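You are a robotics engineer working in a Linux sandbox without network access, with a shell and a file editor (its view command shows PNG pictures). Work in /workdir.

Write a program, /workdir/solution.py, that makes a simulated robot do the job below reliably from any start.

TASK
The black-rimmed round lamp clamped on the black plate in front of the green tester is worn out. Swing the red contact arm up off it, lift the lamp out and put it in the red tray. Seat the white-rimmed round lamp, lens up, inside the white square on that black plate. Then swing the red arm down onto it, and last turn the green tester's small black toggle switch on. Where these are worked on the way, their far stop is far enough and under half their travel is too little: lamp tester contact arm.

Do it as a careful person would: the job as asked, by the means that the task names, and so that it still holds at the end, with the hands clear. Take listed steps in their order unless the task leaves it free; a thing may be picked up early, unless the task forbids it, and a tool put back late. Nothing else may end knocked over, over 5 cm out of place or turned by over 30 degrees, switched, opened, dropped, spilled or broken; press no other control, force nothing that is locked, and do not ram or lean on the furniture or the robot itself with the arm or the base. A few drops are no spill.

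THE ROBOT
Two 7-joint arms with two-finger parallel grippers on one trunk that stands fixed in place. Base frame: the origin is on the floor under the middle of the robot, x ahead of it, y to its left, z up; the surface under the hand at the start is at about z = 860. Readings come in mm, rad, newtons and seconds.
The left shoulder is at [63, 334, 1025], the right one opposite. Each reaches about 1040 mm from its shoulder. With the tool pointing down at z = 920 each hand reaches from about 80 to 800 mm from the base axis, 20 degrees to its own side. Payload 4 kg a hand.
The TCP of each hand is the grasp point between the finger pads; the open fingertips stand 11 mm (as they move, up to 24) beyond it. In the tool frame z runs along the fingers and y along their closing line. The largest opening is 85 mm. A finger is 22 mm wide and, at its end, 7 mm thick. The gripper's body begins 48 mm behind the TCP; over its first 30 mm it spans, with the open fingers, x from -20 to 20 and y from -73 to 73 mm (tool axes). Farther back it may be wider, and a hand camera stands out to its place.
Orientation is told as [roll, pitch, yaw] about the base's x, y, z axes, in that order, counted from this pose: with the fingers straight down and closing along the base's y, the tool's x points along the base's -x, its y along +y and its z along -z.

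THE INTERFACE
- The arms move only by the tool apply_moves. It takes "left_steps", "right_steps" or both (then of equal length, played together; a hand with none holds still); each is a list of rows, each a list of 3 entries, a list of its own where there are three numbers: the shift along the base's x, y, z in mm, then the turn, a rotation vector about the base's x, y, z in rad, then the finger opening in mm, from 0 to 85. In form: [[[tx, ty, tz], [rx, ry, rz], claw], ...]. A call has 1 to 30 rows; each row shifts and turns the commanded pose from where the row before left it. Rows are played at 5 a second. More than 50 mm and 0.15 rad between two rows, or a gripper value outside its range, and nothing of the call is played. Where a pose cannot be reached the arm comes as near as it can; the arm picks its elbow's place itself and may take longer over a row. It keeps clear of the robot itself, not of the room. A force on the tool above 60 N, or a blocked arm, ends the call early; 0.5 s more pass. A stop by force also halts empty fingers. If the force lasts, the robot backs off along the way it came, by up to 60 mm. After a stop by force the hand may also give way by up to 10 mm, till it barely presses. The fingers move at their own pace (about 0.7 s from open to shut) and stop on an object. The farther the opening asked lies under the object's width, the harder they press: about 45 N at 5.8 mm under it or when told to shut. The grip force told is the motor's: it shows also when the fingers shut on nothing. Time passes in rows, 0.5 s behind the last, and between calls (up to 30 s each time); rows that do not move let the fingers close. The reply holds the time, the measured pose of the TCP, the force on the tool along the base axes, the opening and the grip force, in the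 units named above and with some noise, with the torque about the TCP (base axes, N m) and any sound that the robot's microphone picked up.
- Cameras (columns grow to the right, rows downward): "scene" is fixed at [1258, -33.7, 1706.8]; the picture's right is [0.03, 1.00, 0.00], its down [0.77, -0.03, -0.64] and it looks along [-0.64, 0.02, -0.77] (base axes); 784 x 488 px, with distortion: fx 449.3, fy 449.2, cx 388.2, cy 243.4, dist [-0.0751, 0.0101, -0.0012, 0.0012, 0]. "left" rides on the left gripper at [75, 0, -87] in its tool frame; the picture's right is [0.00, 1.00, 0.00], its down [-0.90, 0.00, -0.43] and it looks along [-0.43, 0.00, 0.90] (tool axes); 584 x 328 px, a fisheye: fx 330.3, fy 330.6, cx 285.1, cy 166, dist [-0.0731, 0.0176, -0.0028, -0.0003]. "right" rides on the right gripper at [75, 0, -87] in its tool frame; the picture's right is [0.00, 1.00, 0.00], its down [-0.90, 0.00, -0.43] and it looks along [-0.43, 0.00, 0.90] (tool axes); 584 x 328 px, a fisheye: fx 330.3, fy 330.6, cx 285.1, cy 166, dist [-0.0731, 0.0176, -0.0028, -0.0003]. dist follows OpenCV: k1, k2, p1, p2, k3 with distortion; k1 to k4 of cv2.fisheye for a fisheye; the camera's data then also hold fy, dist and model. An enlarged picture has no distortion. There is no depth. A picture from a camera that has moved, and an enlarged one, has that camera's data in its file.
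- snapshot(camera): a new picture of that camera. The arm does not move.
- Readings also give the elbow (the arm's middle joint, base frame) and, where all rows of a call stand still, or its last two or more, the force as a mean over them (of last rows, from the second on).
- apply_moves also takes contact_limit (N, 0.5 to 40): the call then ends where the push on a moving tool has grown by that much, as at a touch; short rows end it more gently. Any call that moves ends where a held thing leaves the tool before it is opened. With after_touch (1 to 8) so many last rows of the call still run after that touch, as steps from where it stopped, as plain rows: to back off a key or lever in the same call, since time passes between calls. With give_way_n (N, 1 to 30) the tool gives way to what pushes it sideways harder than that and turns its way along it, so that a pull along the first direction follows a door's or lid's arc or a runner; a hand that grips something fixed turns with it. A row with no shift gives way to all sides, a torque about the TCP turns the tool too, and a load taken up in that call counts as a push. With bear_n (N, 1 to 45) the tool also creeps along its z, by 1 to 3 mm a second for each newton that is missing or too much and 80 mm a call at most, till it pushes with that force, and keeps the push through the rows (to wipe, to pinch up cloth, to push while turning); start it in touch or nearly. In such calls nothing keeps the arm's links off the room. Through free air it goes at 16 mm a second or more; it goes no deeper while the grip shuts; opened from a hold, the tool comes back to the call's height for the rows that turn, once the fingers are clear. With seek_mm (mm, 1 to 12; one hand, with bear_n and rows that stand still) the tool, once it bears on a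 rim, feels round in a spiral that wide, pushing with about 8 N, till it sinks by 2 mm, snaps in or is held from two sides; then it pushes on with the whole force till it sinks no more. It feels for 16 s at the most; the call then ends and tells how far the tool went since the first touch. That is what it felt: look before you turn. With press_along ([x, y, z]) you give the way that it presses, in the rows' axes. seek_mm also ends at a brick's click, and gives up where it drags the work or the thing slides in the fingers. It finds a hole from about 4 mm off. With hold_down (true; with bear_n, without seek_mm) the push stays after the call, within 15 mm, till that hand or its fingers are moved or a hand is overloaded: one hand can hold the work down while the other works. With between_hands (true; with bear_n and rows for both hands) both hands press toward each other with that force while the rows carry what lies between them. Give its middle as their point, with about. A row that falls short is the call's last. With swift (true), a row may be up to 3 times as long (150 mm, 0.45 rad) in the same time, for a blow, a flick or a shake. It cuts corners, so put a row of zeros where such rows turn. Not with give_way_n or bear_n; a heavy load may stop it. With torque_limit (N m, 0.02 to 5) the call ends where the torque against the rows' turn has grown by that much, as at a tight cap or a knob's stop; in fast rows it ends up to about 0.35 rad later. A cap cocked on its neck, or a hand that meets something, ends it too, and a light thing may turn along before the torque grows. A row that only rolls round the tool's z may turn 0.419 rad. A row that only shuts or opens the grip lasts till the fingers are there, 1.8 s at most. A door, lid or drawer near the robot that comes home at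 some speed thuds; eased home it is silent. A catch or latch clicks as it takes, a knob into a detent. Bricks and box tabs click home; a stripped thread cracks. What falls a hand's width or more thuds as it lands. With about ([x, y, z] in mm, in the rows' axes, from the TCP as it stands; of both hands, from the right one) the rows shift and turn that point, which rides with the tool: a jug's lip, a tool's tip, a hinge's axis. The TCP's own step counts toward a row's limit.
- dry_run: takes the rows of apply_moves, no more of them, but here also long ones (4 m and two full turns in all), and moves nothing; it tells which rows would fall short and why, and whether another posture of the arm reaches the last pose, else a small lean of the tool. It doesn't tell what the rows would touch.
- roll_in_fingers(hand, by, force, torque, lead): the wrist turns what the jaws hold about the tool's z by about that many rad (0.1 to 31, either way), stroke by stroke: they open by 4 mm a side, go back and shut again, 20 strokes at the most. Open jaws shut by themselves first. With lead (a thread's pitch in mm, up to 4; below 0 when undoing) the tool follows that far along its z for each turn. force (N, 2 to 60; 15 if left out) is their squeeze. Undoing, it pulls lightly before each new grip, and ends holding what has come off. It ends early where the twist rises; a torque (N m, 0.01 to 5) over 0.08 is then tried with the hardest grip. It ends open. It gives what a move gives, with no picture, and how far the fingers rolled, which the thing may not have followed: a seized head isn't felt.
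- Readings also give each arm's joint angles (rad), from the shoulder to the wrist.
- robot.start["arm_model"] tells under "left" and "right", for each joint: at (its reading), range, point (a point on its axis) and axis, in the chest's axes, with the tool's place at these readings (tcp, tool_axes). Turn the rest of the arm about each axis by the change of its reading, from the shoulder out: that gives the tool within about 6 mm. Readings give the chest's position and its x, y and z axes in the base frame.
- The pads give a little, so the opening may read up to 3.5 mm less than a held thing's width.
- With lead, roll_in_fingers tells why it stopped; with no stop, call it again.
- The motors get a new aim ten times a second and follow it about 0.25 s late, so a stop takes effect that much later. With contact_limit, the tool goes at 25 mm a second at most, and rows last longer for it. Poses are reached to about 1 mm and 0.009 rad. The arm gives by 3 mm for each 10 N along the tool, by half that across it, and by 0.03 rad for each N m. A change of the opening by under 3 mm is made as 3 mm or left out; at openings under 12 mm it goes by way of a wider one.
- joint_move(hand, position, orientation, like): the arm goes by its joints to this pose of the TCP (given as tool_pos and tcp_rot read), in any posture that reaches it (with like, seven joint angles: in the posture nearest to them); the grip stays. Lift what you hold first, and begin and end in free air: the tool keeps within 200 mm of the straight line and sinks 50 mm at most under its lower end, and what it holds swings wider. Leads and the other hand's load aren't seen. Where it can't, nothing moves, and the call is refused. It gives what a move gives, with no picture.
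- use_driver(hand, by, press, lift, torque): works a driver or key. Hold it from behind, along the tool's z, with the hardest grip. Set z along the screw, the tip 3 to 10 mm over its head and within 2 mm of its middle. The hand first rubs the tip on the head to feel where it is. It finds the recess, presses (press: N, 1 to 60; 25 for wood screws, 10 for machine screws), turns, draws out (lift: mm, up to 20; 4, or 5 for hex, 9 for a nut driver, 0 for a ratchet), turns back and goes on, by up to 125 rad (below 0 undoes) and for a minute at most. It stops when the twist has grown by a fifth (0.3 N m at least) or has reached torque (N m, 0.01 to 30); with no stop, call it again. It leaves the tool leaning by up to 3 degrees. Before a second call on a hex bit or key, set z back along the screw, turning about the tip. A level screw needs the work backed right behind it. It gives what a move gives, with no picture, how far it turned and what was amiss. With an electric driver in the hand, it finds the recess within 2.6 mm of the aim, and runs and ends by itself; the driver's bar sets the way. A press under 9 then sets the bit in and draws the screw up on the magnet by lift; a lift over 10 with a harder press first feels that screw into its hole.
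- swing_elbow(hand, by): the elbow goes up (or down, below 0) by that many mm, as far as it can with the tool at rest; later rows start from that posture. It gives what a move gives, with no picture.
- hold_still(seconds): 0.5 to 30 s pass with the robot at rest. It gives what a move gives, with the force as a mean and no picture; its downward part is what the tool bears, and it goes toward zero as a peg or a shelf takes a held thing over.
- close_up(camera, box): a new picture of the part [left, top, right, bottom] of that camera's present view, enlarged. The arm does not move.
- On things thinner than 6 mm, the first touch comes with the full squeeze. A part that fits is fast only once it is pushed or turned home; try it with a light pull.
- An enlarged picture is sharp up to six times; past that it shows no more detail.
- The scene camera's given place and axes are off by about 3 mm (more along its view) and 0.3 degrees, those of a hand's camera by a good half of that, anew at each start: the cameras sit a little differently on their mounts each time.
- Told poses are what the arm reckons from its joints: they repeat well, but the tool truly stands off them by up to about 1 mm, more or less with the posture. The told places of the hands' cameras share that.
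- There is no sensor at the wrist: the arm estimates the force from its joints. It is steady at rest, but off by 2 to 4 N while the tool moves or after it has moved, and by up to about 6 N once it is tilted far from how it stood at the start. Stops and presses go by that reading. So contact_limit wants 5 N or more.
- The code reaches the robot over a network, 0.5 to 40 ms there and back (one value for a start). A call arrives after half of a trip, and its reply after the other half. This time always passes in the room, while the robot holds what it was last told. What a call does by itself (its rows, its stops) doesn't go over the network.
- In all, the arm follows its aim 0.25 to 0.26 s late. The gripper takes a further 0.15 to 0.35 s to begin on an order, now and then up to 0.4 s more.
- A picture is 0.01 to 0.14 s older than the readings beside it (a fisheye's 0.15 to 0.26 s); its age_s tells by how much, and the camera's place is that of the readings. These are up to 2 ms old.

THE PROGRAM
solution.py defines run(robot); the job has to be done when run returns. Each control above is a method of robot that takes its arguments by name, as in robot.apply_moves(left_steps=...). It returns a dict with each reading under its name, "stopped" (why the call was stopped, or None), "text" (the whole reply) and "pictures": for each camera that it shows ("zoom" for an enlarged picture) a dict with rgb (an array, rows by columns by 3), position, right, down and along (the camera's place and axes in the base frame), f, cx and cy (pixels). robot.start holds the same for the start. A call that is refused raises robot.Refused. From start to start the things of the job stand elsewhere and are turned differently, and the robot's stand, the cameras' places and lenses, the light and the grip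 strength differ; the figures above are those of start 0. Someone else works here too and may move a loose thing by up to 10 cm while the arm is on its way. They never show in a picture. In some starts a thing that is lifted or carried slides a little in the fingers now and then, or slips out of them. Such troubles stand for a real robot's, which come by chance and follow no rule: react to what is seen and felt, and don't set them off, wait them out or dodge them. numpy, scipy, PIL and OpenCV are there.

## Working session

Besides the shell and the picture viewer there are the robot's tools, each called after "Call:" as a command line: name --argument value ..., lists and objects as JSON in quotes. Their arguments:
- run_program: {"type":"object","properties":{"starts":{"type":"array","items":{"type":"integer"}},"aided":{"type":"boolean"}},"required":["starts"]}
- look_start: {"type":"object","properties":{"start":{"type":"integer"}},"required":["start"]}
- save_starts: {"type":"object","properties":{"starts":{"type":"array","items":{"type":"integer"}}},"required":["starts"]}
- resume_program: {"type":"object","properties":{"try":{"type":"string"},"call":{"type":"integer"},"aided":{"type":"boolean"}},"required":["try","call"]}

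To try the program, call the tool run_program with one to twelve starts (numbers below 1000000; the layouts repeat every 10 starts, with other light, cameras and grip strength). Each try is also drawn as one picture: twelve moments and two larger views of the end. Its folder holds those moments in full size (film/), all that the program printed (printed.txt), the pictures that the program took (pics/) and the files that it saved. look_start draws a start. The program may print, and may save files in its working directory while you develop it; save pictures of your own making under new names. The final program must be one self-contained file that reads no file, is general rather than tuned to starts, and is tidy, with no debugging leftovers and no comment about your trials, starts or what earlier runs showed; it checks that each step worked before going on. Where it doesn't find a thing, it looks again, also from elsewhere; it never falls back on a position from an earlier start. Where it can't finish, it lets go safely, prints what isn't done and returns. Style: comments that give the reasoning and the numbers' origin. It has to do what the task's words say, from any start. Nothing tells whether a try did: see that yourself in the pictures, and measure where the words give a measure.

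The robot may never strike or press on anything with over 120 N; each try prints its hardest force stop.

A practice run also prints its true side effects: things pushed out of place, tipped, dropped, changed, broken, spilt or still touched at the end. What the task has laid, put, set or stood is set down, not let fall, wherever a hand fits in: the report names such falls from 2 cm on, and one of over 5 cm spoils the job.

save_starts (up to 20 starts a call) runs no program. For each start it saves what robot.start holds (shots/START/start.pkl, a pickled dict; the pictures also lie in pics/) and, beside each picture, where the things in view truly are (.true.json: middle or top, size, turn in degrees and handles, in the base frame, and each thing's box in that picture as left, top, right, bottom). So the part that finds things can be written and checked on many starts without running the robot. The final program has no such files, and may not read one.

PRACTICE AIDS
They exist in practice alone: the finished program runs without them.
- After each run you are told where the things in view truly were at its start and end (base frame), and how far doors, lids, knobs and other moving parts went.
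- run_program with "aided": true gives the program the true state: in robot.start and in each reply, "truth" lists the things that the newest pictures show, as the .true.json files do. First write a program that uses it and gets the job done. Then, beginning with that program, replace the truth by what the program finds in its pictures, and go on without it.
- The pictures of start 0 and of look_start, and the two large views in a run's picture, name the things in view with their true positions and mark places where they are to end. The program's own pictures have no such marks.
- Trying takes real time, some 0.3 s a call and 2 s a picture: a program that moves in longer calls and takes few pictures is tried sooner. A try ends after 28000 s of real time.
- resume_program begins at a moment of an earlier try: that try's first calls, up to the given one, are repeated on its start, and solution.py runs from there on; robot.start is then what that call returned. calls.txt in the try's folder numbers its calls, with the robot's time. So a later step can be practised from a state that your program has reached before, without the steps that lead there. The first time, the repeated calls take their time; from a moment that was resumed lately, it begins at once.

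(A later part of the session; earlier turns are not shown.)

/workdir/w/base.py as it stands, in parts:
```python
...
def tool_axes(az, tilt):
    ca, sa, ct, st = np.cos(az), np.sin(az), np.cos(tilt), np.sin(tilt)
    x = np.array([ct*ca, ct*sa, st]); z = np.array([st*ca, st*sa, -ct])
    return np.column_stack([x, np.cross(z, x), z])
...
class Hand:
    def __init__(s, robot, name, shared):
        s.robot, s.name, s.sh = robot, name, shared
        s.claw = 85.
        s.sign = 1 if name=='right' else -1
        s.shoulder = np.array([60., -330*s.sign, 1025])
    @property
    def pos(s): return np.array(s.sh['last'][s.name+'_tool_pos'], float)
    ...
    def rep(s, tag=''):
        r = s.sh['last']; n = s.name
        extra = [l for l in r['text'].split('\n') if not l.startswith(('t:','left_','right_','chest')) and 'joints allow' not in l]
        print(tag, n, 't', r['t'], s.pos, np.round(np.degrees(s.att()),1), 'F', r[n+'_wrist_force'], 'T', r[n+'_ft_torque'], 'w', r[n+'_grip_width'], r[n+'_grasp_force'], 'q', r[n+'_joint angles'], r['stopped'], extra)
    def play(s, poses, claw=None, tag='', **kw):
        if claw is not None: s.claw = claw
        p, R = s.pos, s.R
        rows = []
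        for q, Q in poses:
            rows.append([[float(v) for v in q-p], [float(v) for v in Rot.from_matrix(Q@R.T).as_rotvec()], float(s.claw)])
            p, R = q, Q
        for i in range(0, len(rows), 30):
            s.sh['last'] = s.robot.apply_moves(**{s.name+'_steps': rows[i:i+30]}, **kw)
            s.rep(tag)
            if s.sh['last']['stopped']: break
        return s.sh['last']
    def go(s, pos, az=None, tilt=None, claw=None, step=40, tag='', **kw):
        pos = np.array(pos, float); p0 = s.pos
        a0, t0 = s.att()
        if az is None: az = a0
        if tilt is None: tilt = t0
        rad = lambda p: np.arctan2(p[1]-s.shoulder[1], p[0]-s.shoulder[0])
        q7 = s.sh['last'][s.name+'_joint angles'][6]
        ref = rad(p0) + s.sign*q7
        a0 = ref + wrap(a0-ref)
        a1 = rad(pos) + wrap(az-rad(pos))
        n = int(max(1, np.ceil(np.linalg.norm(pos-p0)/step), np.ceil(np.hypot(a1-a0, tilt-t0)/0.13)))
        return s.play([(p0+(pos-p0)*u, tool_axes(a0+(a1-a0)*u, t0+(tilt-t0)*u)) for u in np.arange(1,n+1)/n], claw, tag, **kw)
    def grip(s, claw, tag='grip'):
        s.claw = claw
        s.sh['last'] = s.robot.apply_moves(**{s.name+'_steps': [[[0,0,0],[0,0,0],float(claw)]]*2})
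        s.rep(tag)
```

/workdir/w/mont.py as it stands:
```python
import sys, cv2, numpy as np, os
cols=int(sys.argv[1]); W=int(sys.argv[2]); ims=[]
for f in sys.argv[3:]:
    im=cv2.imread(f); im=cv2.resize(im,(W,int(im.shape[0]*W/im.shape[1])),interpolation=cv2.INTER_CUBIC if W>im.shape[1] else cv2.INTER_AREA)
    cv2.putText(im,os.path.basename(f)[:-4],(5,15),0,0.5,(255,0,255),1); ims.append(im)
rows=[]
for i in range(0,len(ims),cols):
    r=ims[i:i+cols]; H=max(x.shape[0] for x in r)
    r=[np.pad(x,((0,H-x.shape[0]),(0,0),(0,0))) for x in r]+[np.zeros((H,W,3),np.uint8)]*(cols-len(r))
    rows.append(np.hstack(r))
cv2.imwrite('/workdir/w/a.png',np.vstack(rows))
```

View /workdir/w/a.png

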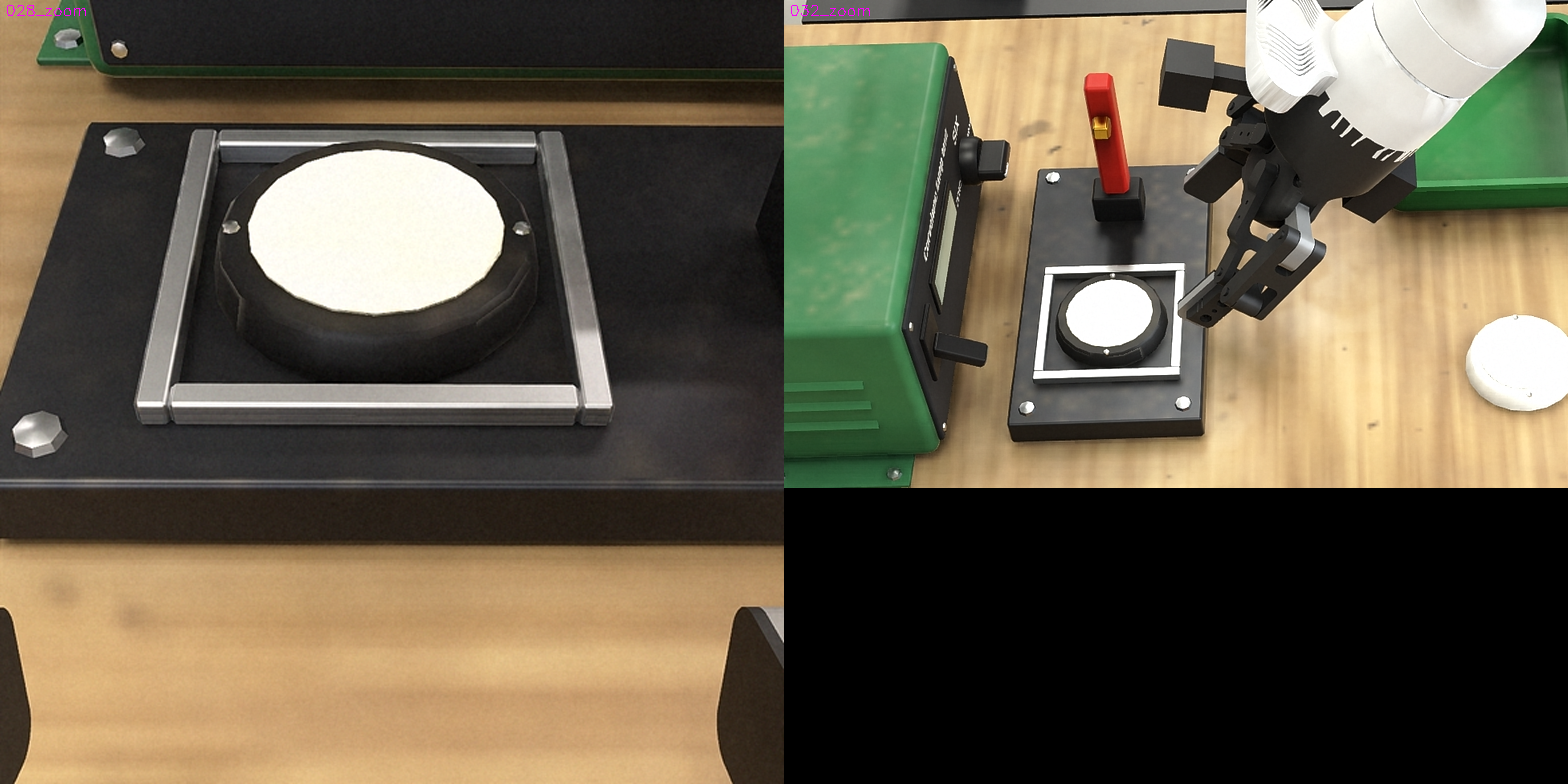

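```bash
cd /workdir; cat > w/cam.py <<'EOF'
import numpy as np, cv2, json
def load(path):
    p=json.load(open(path[:-4]+'.json')); p['rgb']=cv2.imread(path)[:,:,::-1].copy()
    for k in ('position','right','down','along'): p[k]=np.array(p[k],float)
    return p
def project(pic,P):
    d=np.asarray(P,float)-pic['position']
    z=np.maximum(d@pic['along'],1e-3); x=d@pic['right']/z; y=d@pic['down']/z
    k=pic.get('dist')
    if k is not None:
        r2=x*x+y*y
        if pic.get('model')=='fisheye':
            r=np.sqrt(r2)+1e-12; t=np.arctan(r); t2=t*t
            s=t*(1+t2*(k[0]+t2*(k[1]+t2*(k[2]+t2*k[3]))))/r; x,y=x*s,y*s
        else:
            s=1+r2*(k[0]+r2*(k[1]+r2*k[4]))
            x,y=x*s+2*k[2]*x*y+k[3]*(r2+2*x*x), y*s+k[2]*(r2+2*y*y)+2*k[3]*x*y
    return np.stack([pic['cx']+pic['f']*x,pic['cy']+pic.get('fy',pic['f'])*y],-1)
def ray(pic,uv):
    uv=np.asarray(uv,float).reshape(-1,1,2)
    K=np.array([[pic['f'],0,pic['cx']],[0,pic.get('fy',pic['f']),pic['cy']],[0,0,1]])
    k=pic.get('dist')
    if k is None: n=cv2.undistortPoints(uv,K,None)
    elif pic.get('model')=='fisheye': n=cv2.fisheye.undistortPoints(uv,K,np.array(k[:4],float))
    else: n=cv2.undistortPoints(uv,K,np.array(k,float))
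    n=n.reshape(-1,2)
    return n[:,:1]*pic['right']+n[:,1:]*pic['down']+pic['along']
def onplane(pic,uv,axis,val):
    d=ray(pic,uv); return pic['position']+d*((val-pic['position'][axis])/d[:,axis:axis+1])
def tri(*obs):
    A=np.zeros((3,3));b=np.zeros(3)
    for pic,uv in obs:
        d=ray(pic,uv)[0]; d/=np.linalg.norm(d); M=np.eye(3)-np.outer(d,d); A+=M; b+=M@pic['position']
    return np.linalg.solve(A,b)
EOF
cat > w/m.py <<'EOF'
import sys; sys.path.insert(0,'w')
from cam import *
np.set_printoptions(precision=1,suppress=True)
z=load('runs/003_start0/pics/032_zoom.png'); s=load('runs/003_start0/pics/028_zoom.png')
k=584/784
print('cam cube',onplane(z,[(403,75)],0,590))
T=np.array([590.5,-114.5,947.8]); t=np.radians(39.7); X=np.array([0,-np.cos(t),np.sin(t)]); Z=np.array([0,-np.sin(t),-np.cos(t)])
for uv,x in [((403,75),590),((592,222),605),((558,203),605),((631,185),605),((632,172),590),((592,222),620),((558,203),620),((631,185),620)]:
    p=onplane(z,[uv],0,x)[0]-T; print(uv,x,p@X,p@Z)
print('frame bottom corners',onplane(s,np.array([(138,424),(611,424)])*k,2,878))
b=onplane(s,np.array([(138,424),(611,424)])*k,2,878)
print('frame top',onplane(s,np.array([(136,403),(611,403)])*k,1,b[0,1]))
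for zz in (881,882): print('tops',zz,onplane(s,np.array([(136,403),(168,403),(580,403),(611,403),(195,130),(562,131),(375,385)])*k,2,zz))
for zz in (888,889): print('lens',onplane(s,np.array([(248,228),(504,228),(376,150),(376,315)])*k,2,zz))
print('rim', onplane(s,np.array([(215,250),(538,255)])*k,1,-175))
print('plate', onplane(s,np.array([(91,124),(300,485)])*k,2,878))
a=load('runs/002_start0/pics/002_zoom.png')
print('plate', onplane(a,[(325,105),(533,101),(286,413),(522,406)],2,878))
print('arm', onplane(a,[(400,93),(431,93),(390,218),(422,218)],2,917))
print('tester top', onplane(a,[(160,292),(210,0)],1,-265))
print('switch', onplane(a,[(264,316),(261,341),(203,301)],0,645))
print('arm up', onplane(z,[(302,75),(327,75)],0,500), onplane(z,[(317,131),(317,120)],1,-175))
l=load('runs/003_start0/pics/031_left.png'); k=584/760
print('pin',tri((z,(317,131)),(l,((1362-760)*k,(1384-1278)*k))))
print('armtop',tri((z,(314,77)),(l,((1435-760)*k,(1352-1278)*k))))
EOF
python3 w/m.py
```

```text
cam cube [[ 590.  -114.5 1077.2]]
(403, 75) 590 82.6537687302517 -99.51684014526941
(592, 222) 605 -51.47477184358919 -84.68285161217882
(558, 203) 605 -27.560285150069813 -85.3455387738208
(631, 185) 605 -49.333993127897195 -119.77291621351418
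(632, 172) 590 -54.03919763230846 -116.00582199235359
(592, 222) 620 -40.58353000690911 -97.33761080797534
(558, 203) 620 -17.2183806800097 -97.98507544676175
(631, 185) 620 -38.4919269125577 -131.62162492076544
frame bottom corners [[ 635.2 -134.9  878. ]
 [ 550.1 -135.2  878. ]]
frame top [[ 634.5 -134.9  883.6]
 [ 551.2 -134.9  884. ]]
tops 881 [[ 635.4 -137.3  881. ]
 [ 629.7 -137.3  881. ]
 [ 555.9 -137.6  881. ]
 [ 550.3 -137.6  881. ]
 [ 635.8 -223.5  881. ]
 [ 549.9 -223.6  881. ]
 [ 592.7 -141.8  881. ]]
tops 882 [[ 635.  -136.3  882. ]
 [ 629.4 -136.4  882. ]
 [ 556.1 -136.7  882. ]
 [ 550.6 -136.7  882. ]
 [ 635.4 -222.   882. ]
 [ 550.2 -222.1  882. ]
 [ 592.7 -140.9  882. ]]
lens [[ 618.4 -178.2  888. ]
 [ 567.3 -178.4  888. ]
 [ 593.1 -205.2  888. ]
 [ 592.6 -152.9  888. ]]
lens [[ 618.2 -176.9  889. ]
 [ 567.4 -177.1  889. ]
 [ 593.1 -203.7  889. ]
 [ 592.5 -151.8  889. ]]
rim [[ 625.  -175.   885. ]
 [ 560.3 -175.   884. ]]
plate [[ 662.1 -230.6  878. ]
 [ 605.3 -121.2  878. ]]
plate [[ 461.1 -229.6  878. ]
 [ 461.9 -120.5  878. ]
 [ 659.5 -229.9  878. ]
 [ 659.3 -119.9  878. ]]
arm [[ 491.6 -183.4  917. ]
 [ 492.1 -167.9  917. ]
 [ 574.5 -182.6  917. ]
 [ 575.  -167.3  917. ]]
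tester top [[ 670.6 -265.   983.7]
 [ 494.3 -265.   986.5]]
switch [[ 645.  -232.3  933. ]
 [ 645.  -236.8  914.7]
 [ 645.  -257.4  945. ]]
arm up [[ 500.  -182.5  994.2]
 [ 500.  -168.4  993.7]] [[ 523.8 -175.   972.9]
 [ 518.1 -175.   976.1]]
pin [ 521.3 -174.9  968.2]
armtop [ 503.2 -176.   990.2]
```

```bash
cd /workdir; cat > w/e3.py <<'EOF'
D=np.radians
def raw(h, rows, tag='', **kw):
    h.sh['last']=h.robot.apply_moves(**{h.name+'_steps':[[[float(v) for v in r],[0,0,0],float(h.claw)] for r in rows]},**kw); h.rep(tag)
def run(robot):
    sh={'last':robot.start}
    L,R=Hand(robot,'left',sh),Hand(robot,'right',sh)
    N=np.array([590.,-175,878])
    L.go([590,-40,900],D(-90),D(40))
    for claw in (85,76,66):
        L.go([590,-40,890],D(-90),D(40),claw=claw)
        raw(L,[[0,0,-1]]*20,'touch %d'%claw,contact_limit=6)
        raw(L,[[0,0,0]]*2,'still')
        raw(L,[[0,0,5]]*2,'up10')
    L.go([590,-40,920],D(-90),D(40),claw=74)
    L.go([590,-175,918],D(-90),D(40),step=20,contact_limit=8)
    robot.snapshot(camera='left')
    robot.close_up(camera='scene', box=[270,190,370,280])
    raw(L,[[0,0,-1]]*25,'touch frame',contact_limit=6)
    robot.snapshot(camera='left')
    raw(L,[[0,0,3]],'up3')
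    L.grip(58)
    robot.snapshot(camera='left')
    robot.close_up(camera='scene', box=[290,210,350,270])
    raw(L,[[0,0,4]]*5,'lift')
    robot.snapshot(camera='left')
    robot.close_up(camera='scene', box=[290,210,350,270])
    raw(L,[[0,20,0]]*7,'out')
    robot.snapshot(camera='left')
    L.go([880,100,925],D(-16),D(40))
    robot.snapshot(camera='left')
    L.go([925,95,925],D(-16),D(40))
    robot.snapshot(camera='left')
    robot.close_up(camera='scene', box=[390,310,520,440])
EOF
cat w/base.py w/e3.py > solution.py
```

```text
(no output)
```

Call:
resume_program --try "003_start0" --call 21 --aided true

```text
start 0: the program ran to its end; ended at 72 s after 33 calls; force stops 0; side effects: puck is still touched; picture: runs/004_start0/film.png
truly, at the start (base frame, mm): lamp tester contact arm middle [536.0, -175.0, 911.0], turned to 88.0 degrees (shut 0.0, open 88.0); puck lamp middle [590.0, -175.0, 883.0], turned 180.0 degrees; reject tray middle [931.0, 94.0, 875.0], turned -20.0 degrees; puck lamp middle [616.0, 64.0, 865.0], turned 3.0 degrees; lamp tester nest top [590.0, -175.0, 878.0], turned 180.0 degrees; lamp tester switch middle [640.0, -250.0, 923.0], turned to -25.0 degrees (shut -25.0, open 25.0); pass tray middle [420.0, 53.0, 875.0], turned 180.0 degrees; lamp tester dial middle [494.0, -254.0, 920.0], turned to 0.0 degrees (shut 0.0, open 180.0)
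truly, at the end (base frame, mm): lamp tester contact arm middle [501.0, -175.0, 946.0], turned to 0.0 degrees (shut 0.0, open 88.0); puck lamp middle [925.0, 96.0, 902.0], turned -106.0 degrees; reject tray middle [931.0, 94.0, 875.0], turned -20.0 degrees; puck lamp middle [616.0, 64.0, 865.0], turned 3.0 degrees; lamp tester nest top [590.0, -175.0, 878.0], turned 180.0 degrees; lamp tester switch middle [640.0, -250.0, 923.0], turned to -25.0 degrees (shut -25.0, open 25.0); fuse middle [940.0, -15.0, 862.0], turned 178.0 degrees; fuse middle [880.0, -27.0, 862.0], turned -166.0 degrees; fuse middle [1000.0, -27.0, 862.0], turned -175.0 degrees; fuse middle [820.0, -15.0, 862.0], turned 172.0 degrees; pliers middle [1150.0, 100.0, 868.0], turned 174.0 degrees; cross screwdriver middle [1160.0, 3.0, 875.0], turned -172.0 degrees; lamp tester dial middle [494.0, -254.0, 920.0], turned to 0.0 degrees (shut 0.0, open 180.0); fuse test key middle [830.0, -225.0, 927.0], slid to -0.0 (shut 0.0, open 5.0); hot air dial middle [1088.0, -304.0, 916.0], turned to 0.0 degrees (shut 0.0, open 140.0)
truly, parts that move: lamp tester contact arm turns from 0 (shut) to 88 (open) degrees: 88 at the start, -0 to 88 on the way, 0 at the end; lamp tester switch turns from -25 (shut) to 25 (open) degrees: -25 at the start, -25 to -25 on the way, -25 at the end; lamp tester dial turns from 0 (shut) to 180 (open) degrees: 0 at the start, 0 to 0 on the way, 0 at the end; fuse test key slides from 0 (shut) to 5 (open) mm: -0 at the start, -0 to -0 on the way, -0 at the end; hot air dial turns from 0 (shut) to 140 (open) degrees: 0 at the start, 0 to 0 on the way, 0 at the end
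 0.824, -0.045, 1.41, -0.869, 0.873, 1.824] stopped in row 14 (left hand): the force on the tool changed by as much as was asked; the commanded pose now lies on the row's line, as far along as the tool got ["stopped in row 14 (left hand): the force on the tool changed by as much as was asked; the commanded pose now lies on the row's line, as far along as the tool got"]
still left t 49.6 [589.7 -40.8 880.8] [-89.8  40. ] F [2.3, -0.5, 1.6] T [0.13, 0.28, -0.26] w 66.3 0.0 q [0.286, 0.824, -0.045, 1.41, -0.871, 0.873, 1.822] None []
up10 left t 50.5 [589.3 -40.7 890.9] [-89.8  40. ] F [2.1, -1.5, 0.3] T [0.07, 0.34, -0.33] w 66.3 0.0 q [0.29, 0.808, -0.04, 1.403, -0.86, 0.888, 1.803] None []
 left t 51.7 [590.1 -39.3 919.6] [269.7  40.2] F [2.4, -1.7, 0.4] T [0.04, 0.33, -0.27] w 74.2 0.0 q [0.29, 0.773, -0.031, 1.372, -0.829, 0.944, 1.751] None []
 left t 57.7 [ 589.6 -175.3  917.8] [-89.8  40.1] F [3.2, -1.7, 0.9] T [-0.02, 0.52, -0.27] w 74.2 0.1 q [0.531, 0.887, 0.014, 1.131, -0.805, 0.899, 1.492] None []
touch frame left t 62.5 [ 590.2 -175.3  903. ] [-89.9  40.3] F [1.9, -0.8, 1.6] T [-0.04, 0.34, -0.14] w 74.2 0.3 q [0.518, 0.908, -0.003, 1.141, -0.813, 0.874, 1.518] stopped in row 21 (left hand): the force on the tool changed by as much as was asked; the commanded pose now lies on the row's line, as far along as the tool got ["stopped in row 21 (left hand): the force on the tool changed by as much as was asked; the commanded pose now lies on the row's line, as far along as the tool got"]
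up3 left t 63.3 [ 589.5 -175.2  906. ] [-89.7  39.8] F [0.9, -2.7, 1.1] T [0.24, 0.16, -0.03] w 74.2 0.0 q [0.527, 0.902, 0.005, 1.134, -0.801, 0.885, 1.501] None []
grip left t 64.8 [ 589.4 -175.1  905.6] [-89.8  39.8] F [2.2, -3.3, 1.9] T [0.37, 0.32, -0.14] w 62.4 20.7 q [0.525, 0.904, 0.005, 1.136, -0.803, 0.883, 1.503] None []
lift left t 66.3 [ 590.2 -175.6  925.9] [-89.8  39.8] F [0.6, -0.8, 0.2] T [0.01, 0.2, 0.0] w 62.4 21.3 q [0.531, 0.881, 0.014, 1.11, -0.784, 0.92, 1.464] None []
out left t 68.3 [589.5 -35.4 926.4] [-89.8  39.9] F [1.0, -1.1, 1.3] T [0.19, 0.14, -0.05] w 62.0 20.8 q [0.284, 0.756, -0.033, 1.379, -0.819, 0.946, 1.738] None []
 left t 71.0 [880.2  98.9 924.9] [-16.2  40.1] F [0.5, -1.4, 0.3] T [0.2, 0.08, 0.03] w 62.0 20.4 q [0.534, 1.059, 0.745, 0.901, -0.96, 0.721, 0.485] None []
 left t 72.1 [925.3  96.1 924.6] [-16.   39.9] F [2.1, 0.3, 1.2] T [-0.09, 0.44, -0.26] w 62.0 20.5 q [0.428, 1.199, 0.789, 0.538, -0.913, 0.873, 0.297] None []
```

```bash
cd /workdir; cut -c1-140 runs/004_start0/printed.txt | head -12; ls runs/004_start0/pics/*.png | xargs -n1 basename | tr '\n' ' '; python3 w/mont.py 3 520 $(ls runs/004_start0/pics/*.png | tail -11)
```

```text
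 left t 30.2 [590.3 -39.4 900.8] [269.9  40. ] F [1.5, -1.3, 1.1] T [0.14, 0.21, -0.13] w 85.1 0.2 q [0.291, 0.796, -0.031, 1.391, -0.85, 0.
 left t 30.9 [589.3 -39.3 888.8] [-89.8  39.8] F [0.4, -0.7, 1.1] T [0.01, 0.15, -0.02] w 85.1 0.0 q [0.29, 0.812, -0.038, 1.403, -0.857, 0.
touch 85 left t 35.5 [590.  -40.3 875.7] [-89.8  39.7] F [0.6, -2.1, 2.4] T [0.27, 0.21, -0.03] w 85.1 0.4 q [0.297, 0.831, -0.03, 1.412, -0
still left t 36.4 [590.  -40.3 875.7] [-89.8  39.7] F [0.6, -2.0, 2.0] T [0.25, 0.2, -0.04] w 85.1 0.2 q [0.297, 0.831, -0.03, 1.412, -0.88,
up10 left t 37.3 [589.8 -40.  885.5] [-89.7  39.7] F [1.7, -1.3, 0.5] T [0.04, 0.37, -0.21] w 85.1 0.0 q [0.298, 0.815, -0.026, 1.405, -0.86
 left t 38.5 [589.6 -39.8 890.5] [269.8  40.1] F [1.6, -2.5, 1.2] T [0.29, 0.29, -0.19] w 76.6 0.2 q [0.293, 0.812, -0.03, 1.398, -0.866, 0.
touch 76 left t 42.5 [589.8 -39.9 878.6] [269.8  40.1] F [-0.1, -2.1, 1.7] T [0.15, 0.14, -0.06] w 76.6 0.2 q [0.286, 0.831, -0.04, 1.407, -
still left t 43.4 [589.9 -39.9 878.6] [269.8  40.1] F [0.0, -2.1, 1.5] T [0.14, 0.15, -0.06] w 76.6 0.5 q [0.286, 0.831, -0.04, 1.407, -0.87
up10 left t 44.3 [590.5 -39.6 888.3] [269.8  40.1] F [1.1, -0.3, 0.7] T [-0.1, 0.21, -0.18] w 76.6 0.0 q [0.288, 0.817, -0.035, 1.396, -0.86
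 left t 45.5 [589.4 -40.5 890.1] [-89.8  40.1] F [1.1, -0.3, -0.8] T [-0.23, 0.21, -0.16] w 66.3 0.1 q [0.291, 0.81, -0.037, 1.405, -0.866, 
touch 66 left t 48.7 [589.6 -40.8 880.8] [-89.8  40. ] F [2.3, -0.5, 2.1] T [0.11, 0.28, -0.27] w 66.3 0.1 q [0.286, 0.824, -0.045, 1.41, -0
still left t 49.6 [589.7 -40.8 880.8] [-89.8  40. ] F [2.3, -0.5, 1.6] T [0.13, 0.28, -0.26] w 66.3 0.0 q [0.286, 0.824, -0.045, 1.41, -0.87
026_left.png 046_left.png 047_zoom.png 049_left.png 053_left.png 054_zoom.png 056_left.png 057_zoom.png 059_left.png 062_left.png 064_left.png 065_zoom.png 
```

View /workdir/w/a.png

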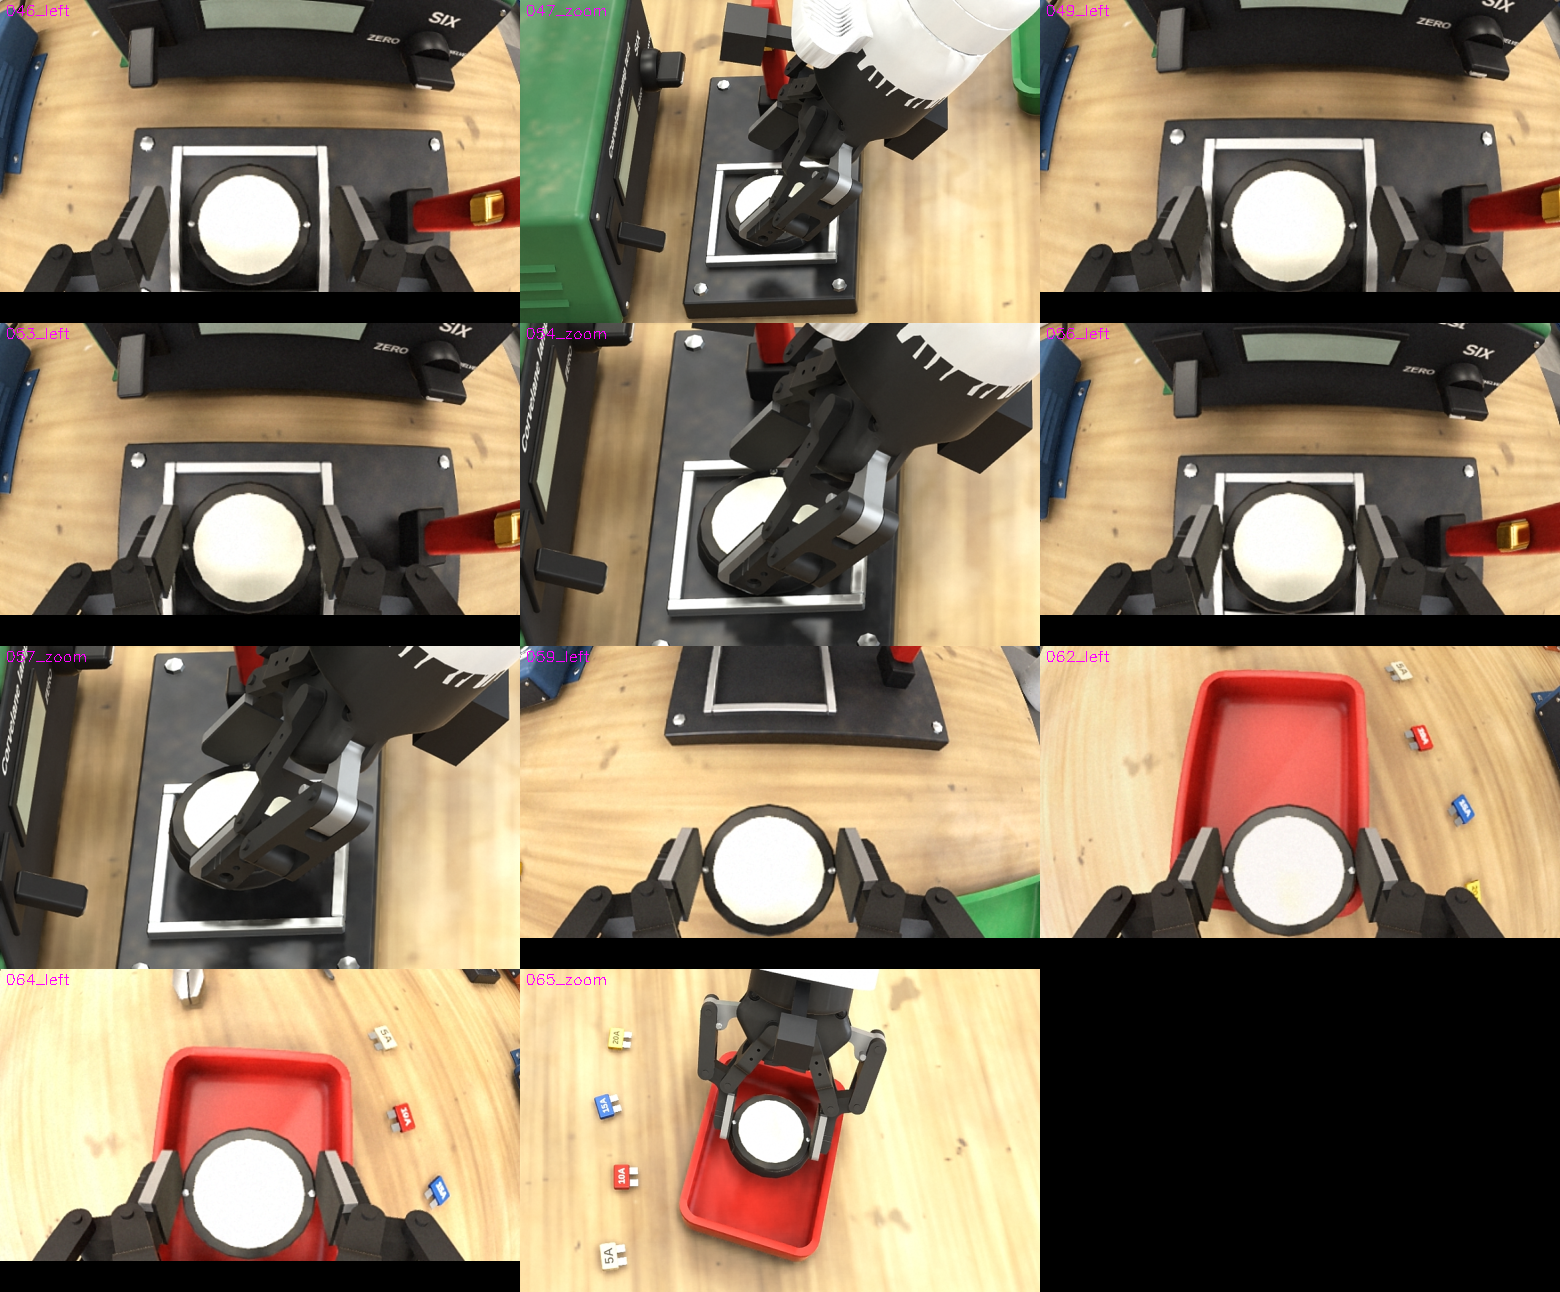

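```bash
cd /workdir; python3 - <<'EOF'
s=open('w/base.py').read()
s=s.replace("        s.shoulder = np.array([60., -330*s.sign, 1025])\n","        s.shoulder = np.array([60., -330*s.sign, 1025]); s.cp, s.cR = s.pos, s.R\n")
s=s.replace("p, R = s.pos, s.R\n        rows","p, R = s.cp, s.cR\n        rows")
s=s.replace("""            if s.sh['last']['stopped']: break
""","""            if s.sh['last']['stopped']: p, R = s.pos, s.R; break
        s.cp, s.cR = p, R
""")
s=s.replace("p0 = s.pos\n","p0 = s.cp\n")
s=s.replace("r['stopped'], extra)","(r['stopped'] or '')[:30], [e[:150] for e in extra if not e.startswith('stopped')])").replace(", 'q', r[n+'_joint angles']","")
open('w/base.py','w').write(s)
EOF
cat > w/e4.py <<'EOF'
D=np.radians
def run(robot):
    sh={'last':robot.start}
    L,R=Hand(robot,'left',sh),Hand(robot,'right',sh)
    T={t['name']:t for t in robot.start['truth']}
    N=np.array(T['lamp tester nest']['top']); P=np.array(T['lamp tester contact arm']['pivot']); S=np.array(T['lamp tester switch']['pivot'])
    W=[np.array(t['centre']) for t in robot.start['truth'] if t['name']=='puck lamp' and t['centre'][2]<870][0]
    Y=np.array(T['reject tray']['centre'])
    L.go([400,280,1150],D(-45),D(20))
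    def arc(a): return P+[62*np.cos(D(a)),0,62*np.sin(D(a))+12]
    R.go(N+[-10,0,200],0,0,claw=40)
    R.go(arc(2)+[0,0,30],0,0)
    R.go(arc(2),0,0,step=10,contact_limit=8)
    R.grip(0)
    for a0,a1 in [(2,20),(20,45),(45,70),(70,88)]:
        R.play([(arc(a),tool_axes(0,0)) for a in np.linspace(a0,a1,6)[1:]],tag='swing')
    R.go(R.cp+[-12,0,0],0,0,step=1,contact_limit=10)
    R.grip(40)
    R.go(R.cp+[0,0,70],0,0)
    R.go([330,-330,1180],0,0)
    t=D(40); az=D(-90)
    L.go(N+[0,120,70],az,t,claw=76)
    L.go(N+[0,3.6,45],az,t)
    L.go(N+[0,3.6,30],az,t)
    L.go(N+[0,3.6,18],az,t,step=1,contact_limit=6)
    L.go(L.cp+[0,0,3],az,t)
    L.grip(50)
    L.go(L.cp+[0,0,22],az,t,step=5)
    L.go(L.cp+[0,130,0],az,t,step=25)
    a=np.arctan2(Y[1]-330,Y[0]-60); u=np.array([np.cos(a),np.sin(a),0])
    L.go(Y+[0,0,50]-10*u,a,t,step=25)
    L.go(Y+[0,0,20]-10*u,a,t,step=10,contact_limit=8)
    L.go(Y+[0,0,0]-10*u,a,t,step=1,contact_limit=6)
    robot.snapshot(camera='left')
    L.grip(72)
    robot.snapshot(camera='left')
    L.go(L.cp+[0,0,60],a,t,step=10)
    robot.snapshot(camera='left')
    a=np.arctan2(W[1]-330,W[0]-60); u=np.array([np.cos(a),np.sin(a),0])
    L.go(W+[0,0,70]-40*u,a,t,claw=85)
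    robot.snapshot(camera='left')
    robot.close_up(camera='left',box=[190,60,390,260])
    L.go(W+[0,0,18]-3.6*u,a,t,step=10,contact_limit=8)
    L.go(W+[0,0,0]-3.6*u,a,t,step=1,contact_limit=6)
    L.go(L.cp+[0,0,8.5],a,t)
    L.grip(50)
    L.go(L.cp+[0,0,40],a,t,step=5)
    robot.snapshot(camera='left')
    L.go(N+[0,120,45],az,t,step=25)
    L.go(N+[0,3.6,45],az,t,step=25)
    robot.snapshot(camera='left')
    L.go(N+[0,3.6,33],az,t)
    robot.snapshot(camera='left')
    L.go(N+[0,3.6,18],az,t,step=1,contact_limit=6)
    L.grip(74)
    L.go(N+[0,3.6,50],az,t,step=10)
    robot.snapshot(camera='left')
    L.go(N+[0,130,60],az,t)
    L.go([400,280,1150],D(-45),D(20))
    R.go(arc(90)+[0,0,60],0,0,claw=40)
    R.go(arc(90),0,0,step=10,contact_limit=8)
    R.grip(0)
    for a0,a1 in [(90,70),(70,45),(45,20),(20,4)]:
        R.play([(arc(a),tool_axes(0,0)) for a in np.linspace(a0,a1,6)[1:]],tag='swing')
    R.go(R.cp+[0,0,-12],0,0,step=1,contact_limit=10)
    R.grip(40)
    R.go(R.cp+[0,0,130],0,0)
    t=D(35)
    def tog(a): return S+[0,22*np.cos(D(a)),22*np.sin(D(a))]-16*tool_axes(az,t)[:,2]
    R.go(N+[20,80,130],az,D(55),claw=35)
    robot.snapshot(camera='right')
    R.go(tog(-25)-60*tool_axes(az,t)[:,2],az,t)
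    robot.snapshot(camera='right')
    R.go(tog(-25),az,t,step=10,contact_limit=8)
    robot.snapshot(camera='right')
    R.grip(0)
    for a0,a1 in [(-25,-10),(-10,10),(10,25)]:
        R.play([(tog(a),tool_axes(az,t)) for a in np.linspace(a0,a1,4)[1:]],tag='toggle')
    R.grip(35)
    robot.snapshot(camera='right')
    R.go(R.cp-60*tool_axes(az,t)[:,2],az,t)
    R.go(N+[20,80,130],az,D(55),claw=35)
    robot.snapshot(camera='right')
EOF
cat w/base.py w/e4.py > solution.py
```

```text
(no output)
```

Call:
run_program --starts '[0]' --aided true

```text
start 0: the program crashed; ended at 107 s after 62 calls; force stops 0; side effects: reject tray was pushed out of place; picture: runs/005_start0/film.png
truly, at the start (base frame, mm): lamp tester contact arm middle [536.0, -175.0, 911.0], turned to 88.0 degrees (shut 0.0, open 88.0); puck lamp middle [590.0, -175.0, 883.0], turned 180.0 degrees; reject tray middle [931.0, 94.0, 875.0], turned -20.0 degrees; puck lamp middle [616.0, 64.0, 865.0], turned 3.0 degrees; lamp tester nest top [590.0, -175.0, 878.0], turned 180.0 degrees; lamp tester switch middle [640.0, -250.0, 923.0], turned to -25.0 degrees (shut -25.0, open 25.0); pass tray middle [420.0, 53.0, 875.0], turned 180.0 degrees; lamp tester dial middle [494.0, -254.0, 920.0], turned to 0.0 degrees (shut 0.0, open 180.0)
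truly, at the end (base frame, mm): lamp tester contact arm middle [536.0, -175.0, 911.0], turned to 88.0 degrees (shut 0.0, open 88.0); puck lamp middle [611.0, 69.0, 880.0], turned -114.0 degrees; reject tray middle [614.0, 64.0, 886.0], turned -30.0 degrees; lamp tester nest top [590.0, -175.0, 878.0], turned 180.0 degrees; lamp tester switch middle [640.0, -250.0, 923.0], turned to -25.0 degrees (shut -25.0, open 25.0); lamp tester dial middle [494.0, -254.0, 920.0], turned to 0.0 degrees (shut 0.0, open 180.0); fuse test key middle [830.0, -225.0, 927.0], slid to -0.0 (shut 0.0, open 5.0); fuse middle [820.0, -15.0, 862.0], turned 172.0 degrees; pass tray middle [420.0, 53.0, 875.0], turned 180.0 degrees; fuse middle [880.0, -27.0, 862.0], turned -166.0 degrees; fuse middle [940.0, -15.0, 862.0], turned 178.0 degrees; fuse middle [1000.0, -27.0, 862.0], turned -175.0 degrees
truly, parts that move: lamp tester contact arm turns from 0 (shut) to 88 (open) degrees: 88 at the start, -0 to 88 on the way, 88 at the end; lamp tester switch turns from -25 (shut) to 25 (open) degrees: -25 at the start, -25 to -25 on the way, -25 at the end; lamp tester dial turns from 0 (shut) to 180 (open) degrees: 0 at the start, 0 to 0 on the way, 0 at the end; fuse test key slides from 0 (shut) to 5 (open) mm: -0 at the start, -0 to -0 on the way, -0 at the end; hot air dial turns from 0 (shut) to 140 (open) degrees: 0 at the start, 0 to 0 on the way, 0 at the end
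.1 [ 499.  -174.9 1045.3] [-0.1  0.1] F [-0.4, 1.1, 1.4] T [-0.14, -0.25, 0.12] w 40.3 0.0  []
 right t 89.0 [ 499.2 -174.4  984.9] [-0.1  0.1] F [-1.7, 0.0, 1.3] T [0.01, -0.32, 0.08] w 40.3 0.0  []
grip right t 91.2 [ 499.3 -174.4  984.9] [-0.1  0.1] F [-2.1, -2.0, 1.7] T [0.04, -0.28, -0.11] w 15.8 45.1  []
swing right t 92.8 [ 513.4 -174.3  983. ] [ 0.  -1.9] F [-17.9, -3.5, 8.7] T [-0.12, 0.36, 0.08] w 15.8 44.3  []
swing right t 94.3 [ 536.  -174.6  970.9] [ 0.  -1.9] F [-16.4, -1.1, 10.3] T [-0.51, 0.75, 0.15] w 15.8 44.4  []
swing right t 95.8 [ 550.8 -174.4  949.9] [ 0. -2.] F [-17.4, -1.6, 14.9] T [-0.37, 0.91, 0.14] w 15.8 44.8  []
swing right t 97.3 [ 554.4 -174.3  935.2] [ 0.  -1.8] F [-15.2, -2.3, 18.1] T [-0.27, 0.9, 0.1] w 15.8 44.3  []
 right t 100.1 [ 554.8 -174.3  928.8] [-0.  -1.9] F [-3.8, -1.4, 2.3] T [-0.08, -0.07, 0.04] w 15.8 45.1 stopped in row 12 (right hand) []
grip right t 101.4 [ 556.  -174.5  929. ] [-0.  -1.9] F [-1.1, -0.3, 1.5] T [0.0, -0.06, -0.02] w 40.3 0.0  []
 right t 102.9 [ 555.2 -174.5 1058.9] [-0.  -0.2] F [-0.8, -0.9, 0.3] T [0.01, -0.15, 0.04] w 40.3 0.1  []
 right t 107.0 [ 608.   -99.8 1010.9] [-84.2  51.4] F [-0.7, -1.5, 1.2] T [0.08, 0.09, -0.05] w 35.6 0.1  ['right hand out of reach, approached as far as the arm can: row 15 (row 15: joint 6 at its end (1 is at the shoulder); short by 7.0 mm and 0.122 rad)']
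Traceback (most recent call last):
  File "solution.py", line 129, in run
    R.go(tog(-25)-60*tool_axes(az,t)[:,2],az,t)
    ~~~~^^^^^^^^^^^^^^^^^^^^^^^^^^^^^^^^^^^^^^^
  File "solution.py", line 53, in go
    return s.play([(p0+(pos-p0)*u, tool_axes(a0+(a1-a0)*u, t0+(tilt-t0)*u)) for u in np.arange(1,n+1)/n], claw, tag, **kw)
           ~~~~~~^^^^^^^^^^^^^^^^^^^^^^^^^^^^^^^^^^^^^^^^^^^^^^^^^^^^^^^^^^^^^^^^^^^^^^^^^^^^^^^^^^^^^^^^^^^^^^^^^^^^^^^^^
  File "solution.py", line 37, in play
    s.sh['last'] = s.robot.apply_moves(**{s.name+'_steps': rows[i:i+30]}, **kw)
                   ~~~~~~~~~~~~~~~~~~~^^^^^^^^^^^^^^^^^^^^^^^^^^^^^^^^^^^^^^^^^
Refused: row 1 steps farther than a row can; nothing moved
```

```bash
cd /workdir; cut -c1-170 runs/005_start0/printed.txt | head -40; python3 w/mont.py 3 520 $(ls runs/005_start0/pics/*.png | grep -v 000_)
```

```text
 left t 4.3 [ 400.5  280.3 1150.4] [-44.7  20. ] F [1.3, -0.8, 0.7] T [0.18, 0.22, -0.28] w 85.1 0.1  []
 right t 10.0 [ 580.  -174.6 1078.2] [-0.2  0.2] F [-1.4, -0.2, 0.3] T [0.01, -0.01, 0.1] w 40.3 0.0  []
 right t 11.3 [ 561.6 -174.2  954.1] [-0.1  0.3] F [-1.4, 0.2, 2.8] T [-0.06, -0.2, 0.0] w 40.3 0.1  []
 right t 13.0 [ 561.4 -173.8  924.5] [-0.2  0.2] F [-2.1, 0.4, 2.2] T [-0.19, -0.29, 0.2] w 40.3 0.1  []
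grip right t 14.7 [ 561.4 -174.3  924.6] [-0.1  0.2] F [-2.4, -1.9, 2.0] T [-0.16, -0.31, 0.28] w 15.8 44.6  []
swing right t 16.2 [ 560.7 -174.6  939.8] [-0.2  0.8] F [5.5, -1.1, -9.7] T [-0.02, -0.45, -0.17] w 15.8 44.4  []
swing right t 17.7 [ 548.1 -174.5  965.9] [-0.1  1.2] F [11.0, -0.2, -5.4] T [0.09, -0.45, -0.08] w 15.8 44.6  []
swing right t 19.2 [ 525.2 -174.2  980.9] [-0.   1.2] F [10.3, -0.1, -2.4] T [0.19, -0.55, 0.01] w 15.8 44.1  []
swing right t 20.7 [ 516.8 -174.4  982.9] [0.  2.7] F [32.6, 2.8, -10.2] T [0.03, -0.72, -0.18] w 15.8 44.7  []
 right t 23.6 [ 515.7 -174.5  983.5] [-0.1  5.1] F [36.3, 9.3, -11.1] T [0.32, -0.93, -0.19] w 15.8 44.7  []
grip right t 24.9 [ 489.6 -174.2  984.9] [-0.1  0.1] F [-1.7, 0.0, 1.4] T [-0.12, -0.33, 0.26] w 40.3 0.1  []
 right t 25.8 [ 489.2 -173.7 1055.7] [0.  0.2] F [-1.2, -0.7, 0.1] T [0.03, -0.2, -0.09] w 40.3 0.0  []
 right t 27.7 [ 329.6 -328.6 1180.5] [-0.   0.4] F [-0.6, -0.4, 0.8] T [0.06, -0.11, -0.02] w 40.3 0.1  []
 left t 30.4 [591.2 -56.3 948.5] [-89.9  39.8] F [2.2, -1.6, 0.9] T [0.1, 0.27, -0.26] w 76.6 0.1  []
 left t 32.3 [ 591.1 -171.5  923.6] [-89.7  39.9] F [-0.5, -1.4, 1.6] T [0.2, 0.01, 0.04] w 76.6 0.1  []
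 left t 33.8 [ 591.7 -171.2  908. ] [-89.7  39.9] F [1.0, -1.9, 0.6] T [0.27, 0.29, -0.18] w 76.6 0.1  []
 left t 36.5 [ 591.4 -171.6  902.4] [-89.8  40. ] F [1.2, -2.4, 2.0] T [0.26, 0.24, -0.16] w 76.6 0.3 stopped in row 11 (left hand): []
 left t 37.2 [ 591.5 -171.6  905.8] [-89.7  40. ] F [2.2, -1.0, 0.0] T [-0.06, 0.37, -0.32] w 76.6 0.0  []
grip left t 38.8 [ 591.2 -171.3  905.7] [-89.7  40. ] F [2.7, -1.8, 3.0] T [0.21, 0.19, -0.26] w 62.4 45.0  []
 left t 40.3 [ 591.  -171.4  927.2] [-89.7  40. ] F [1.2, -1.2, 0.8] T [-0.14, 0.28, -0.17] w 62.4 44.8  []
 left t 42.0 [589.9 -42.3 927.2] [-89.8  40.1] F [0.4, -2.4, 1.0] T [0.34, 0.11, -0.04] w 62.4 44.8  []
 left t 45.8 [920.7  96.3 923.9] [-15.1  40.2] F [1.8, 0.0, -0.2] T [0.0, 0.2, -0.1] w 62.4 45.2  []
 left t 47.7 [921.1  96.5 893.7] [-15.1  40.1] F [1.1, -0.3, 1.4] T [0.09, 0.24, -0.17] w 62.4 45.1  []
 left t 50.1 [921.4  96.  891.9] [-15.3  40.2] F [1.0, 0.1, 2.1] T [-0.06, 0.11, -0.19] w 62.4 44.8 stopped in row 10 (left hand): []
grip left t 52.2 [920.7  96.5 891.7] [-15.2  40.2] F [2.2, 0.4, 1.0] T [0.01, 0.46, -0.13] w 71.3 0.1  []
 left t 53.9 [920.7  96.5 952.4] [-15.2  39.6] F [2.7, -0.3, 0.2] T [0.02, 0.58, -0.15] w 71.3 0.1  []
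 left t 56.4 [579.8  83.2 936.3] [-25.1  40. ] F [1.1, -1.3, -1.1] T [0.21, 0.14, -0.14] w 78.5 0.1  []
 left t 59.2 [608.2  68.5 900.6] [-25.2  40.7] F [-0.8, -0.3, -0.1] T [0.07, 0.03, 0.05] w 78.5 0.0 stopped in row 7 (left hand):  []
 left t 61.1 [608.4  67.9 900.8] [-25.2  40.8] F [0.8, -0.8, 0.5] T [0.05, 0.2, -0.07] w 78.5 0.1 stopped in row 7 (left hand):  []
 left t 61.8 [607.2  68.8 908.1] [-25.7  39.6] F [2.4, -0.6, -0.2] T [0.09, 0.37, -0.22] w 78.5 0.0  []
grip left t 63.7 [608.   68.2 909.6] [-25.6  39.7] F [1.4, -1.3, 1.2] T [0.05, 0.1, -0.04] w 50.2 0.4  []
 left t 66.6 [607.4  68.5 947.8] [-25.7  39.5] F [1.7, -0.3, 1.3] T [0.02, 0.37, -0.25] w 49.5 0.1  []
 left t 68.9 [589.2 -55.4 921.8] [269.9  39.7] F [0.5, -2.7, -0.8] T [0.07, 0.24, -0.08] w 49.5 0.1  []
 left t 71.1 [ 589.8 -170.7  922.5] [269.9  39.7] F [1.2, -0.8, 1.2] T [0.08, 0.17, -0.15] w 49.5 0.0  []
 left t 72.6 [ 589.5 -171.6  910.2] [269.9  39.7] F [1.8, -1.6, 1.0] T [0.1, 0.23, -0.15] w 49.5 0.0  []
 left t 76.0 [ 589.9 -171.5  901.7] [269.9  39.7] F [3.2, 0.0, 0.9] T [-0.05, 0.39, -0.41] w 49.5 0.5 stopped in row 15 (left hand): []
grip left t 78.2 [ 589.8 -170.5  903. ] [-90.   39.7] F [-1.0, -0.5, 0.8] T [0.0, 0.06, 0.03] w 74.2 0.4  []
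 left t 79.3 [ 588.8 -171.3  928.6] [269.9  39.7] F [0.6, -2.3, 0.6] T [0.09, 0.22, 0.02] w 74.2 0.0  []
 left t 80.6 [588.8 -44.6 938.2] [-90.   39.9] F [0.0, -2.0, -0.2] T [0.12, 0.1, -0.14] w 74.2 0.1  []
 left t 83.4 [ 398.8  279.9 1150.1] [-44.8  20.1] F [0.6, -0.7, 2.1] T [0.17, 0.24, -0.11] w 74.2 0.0  []
```

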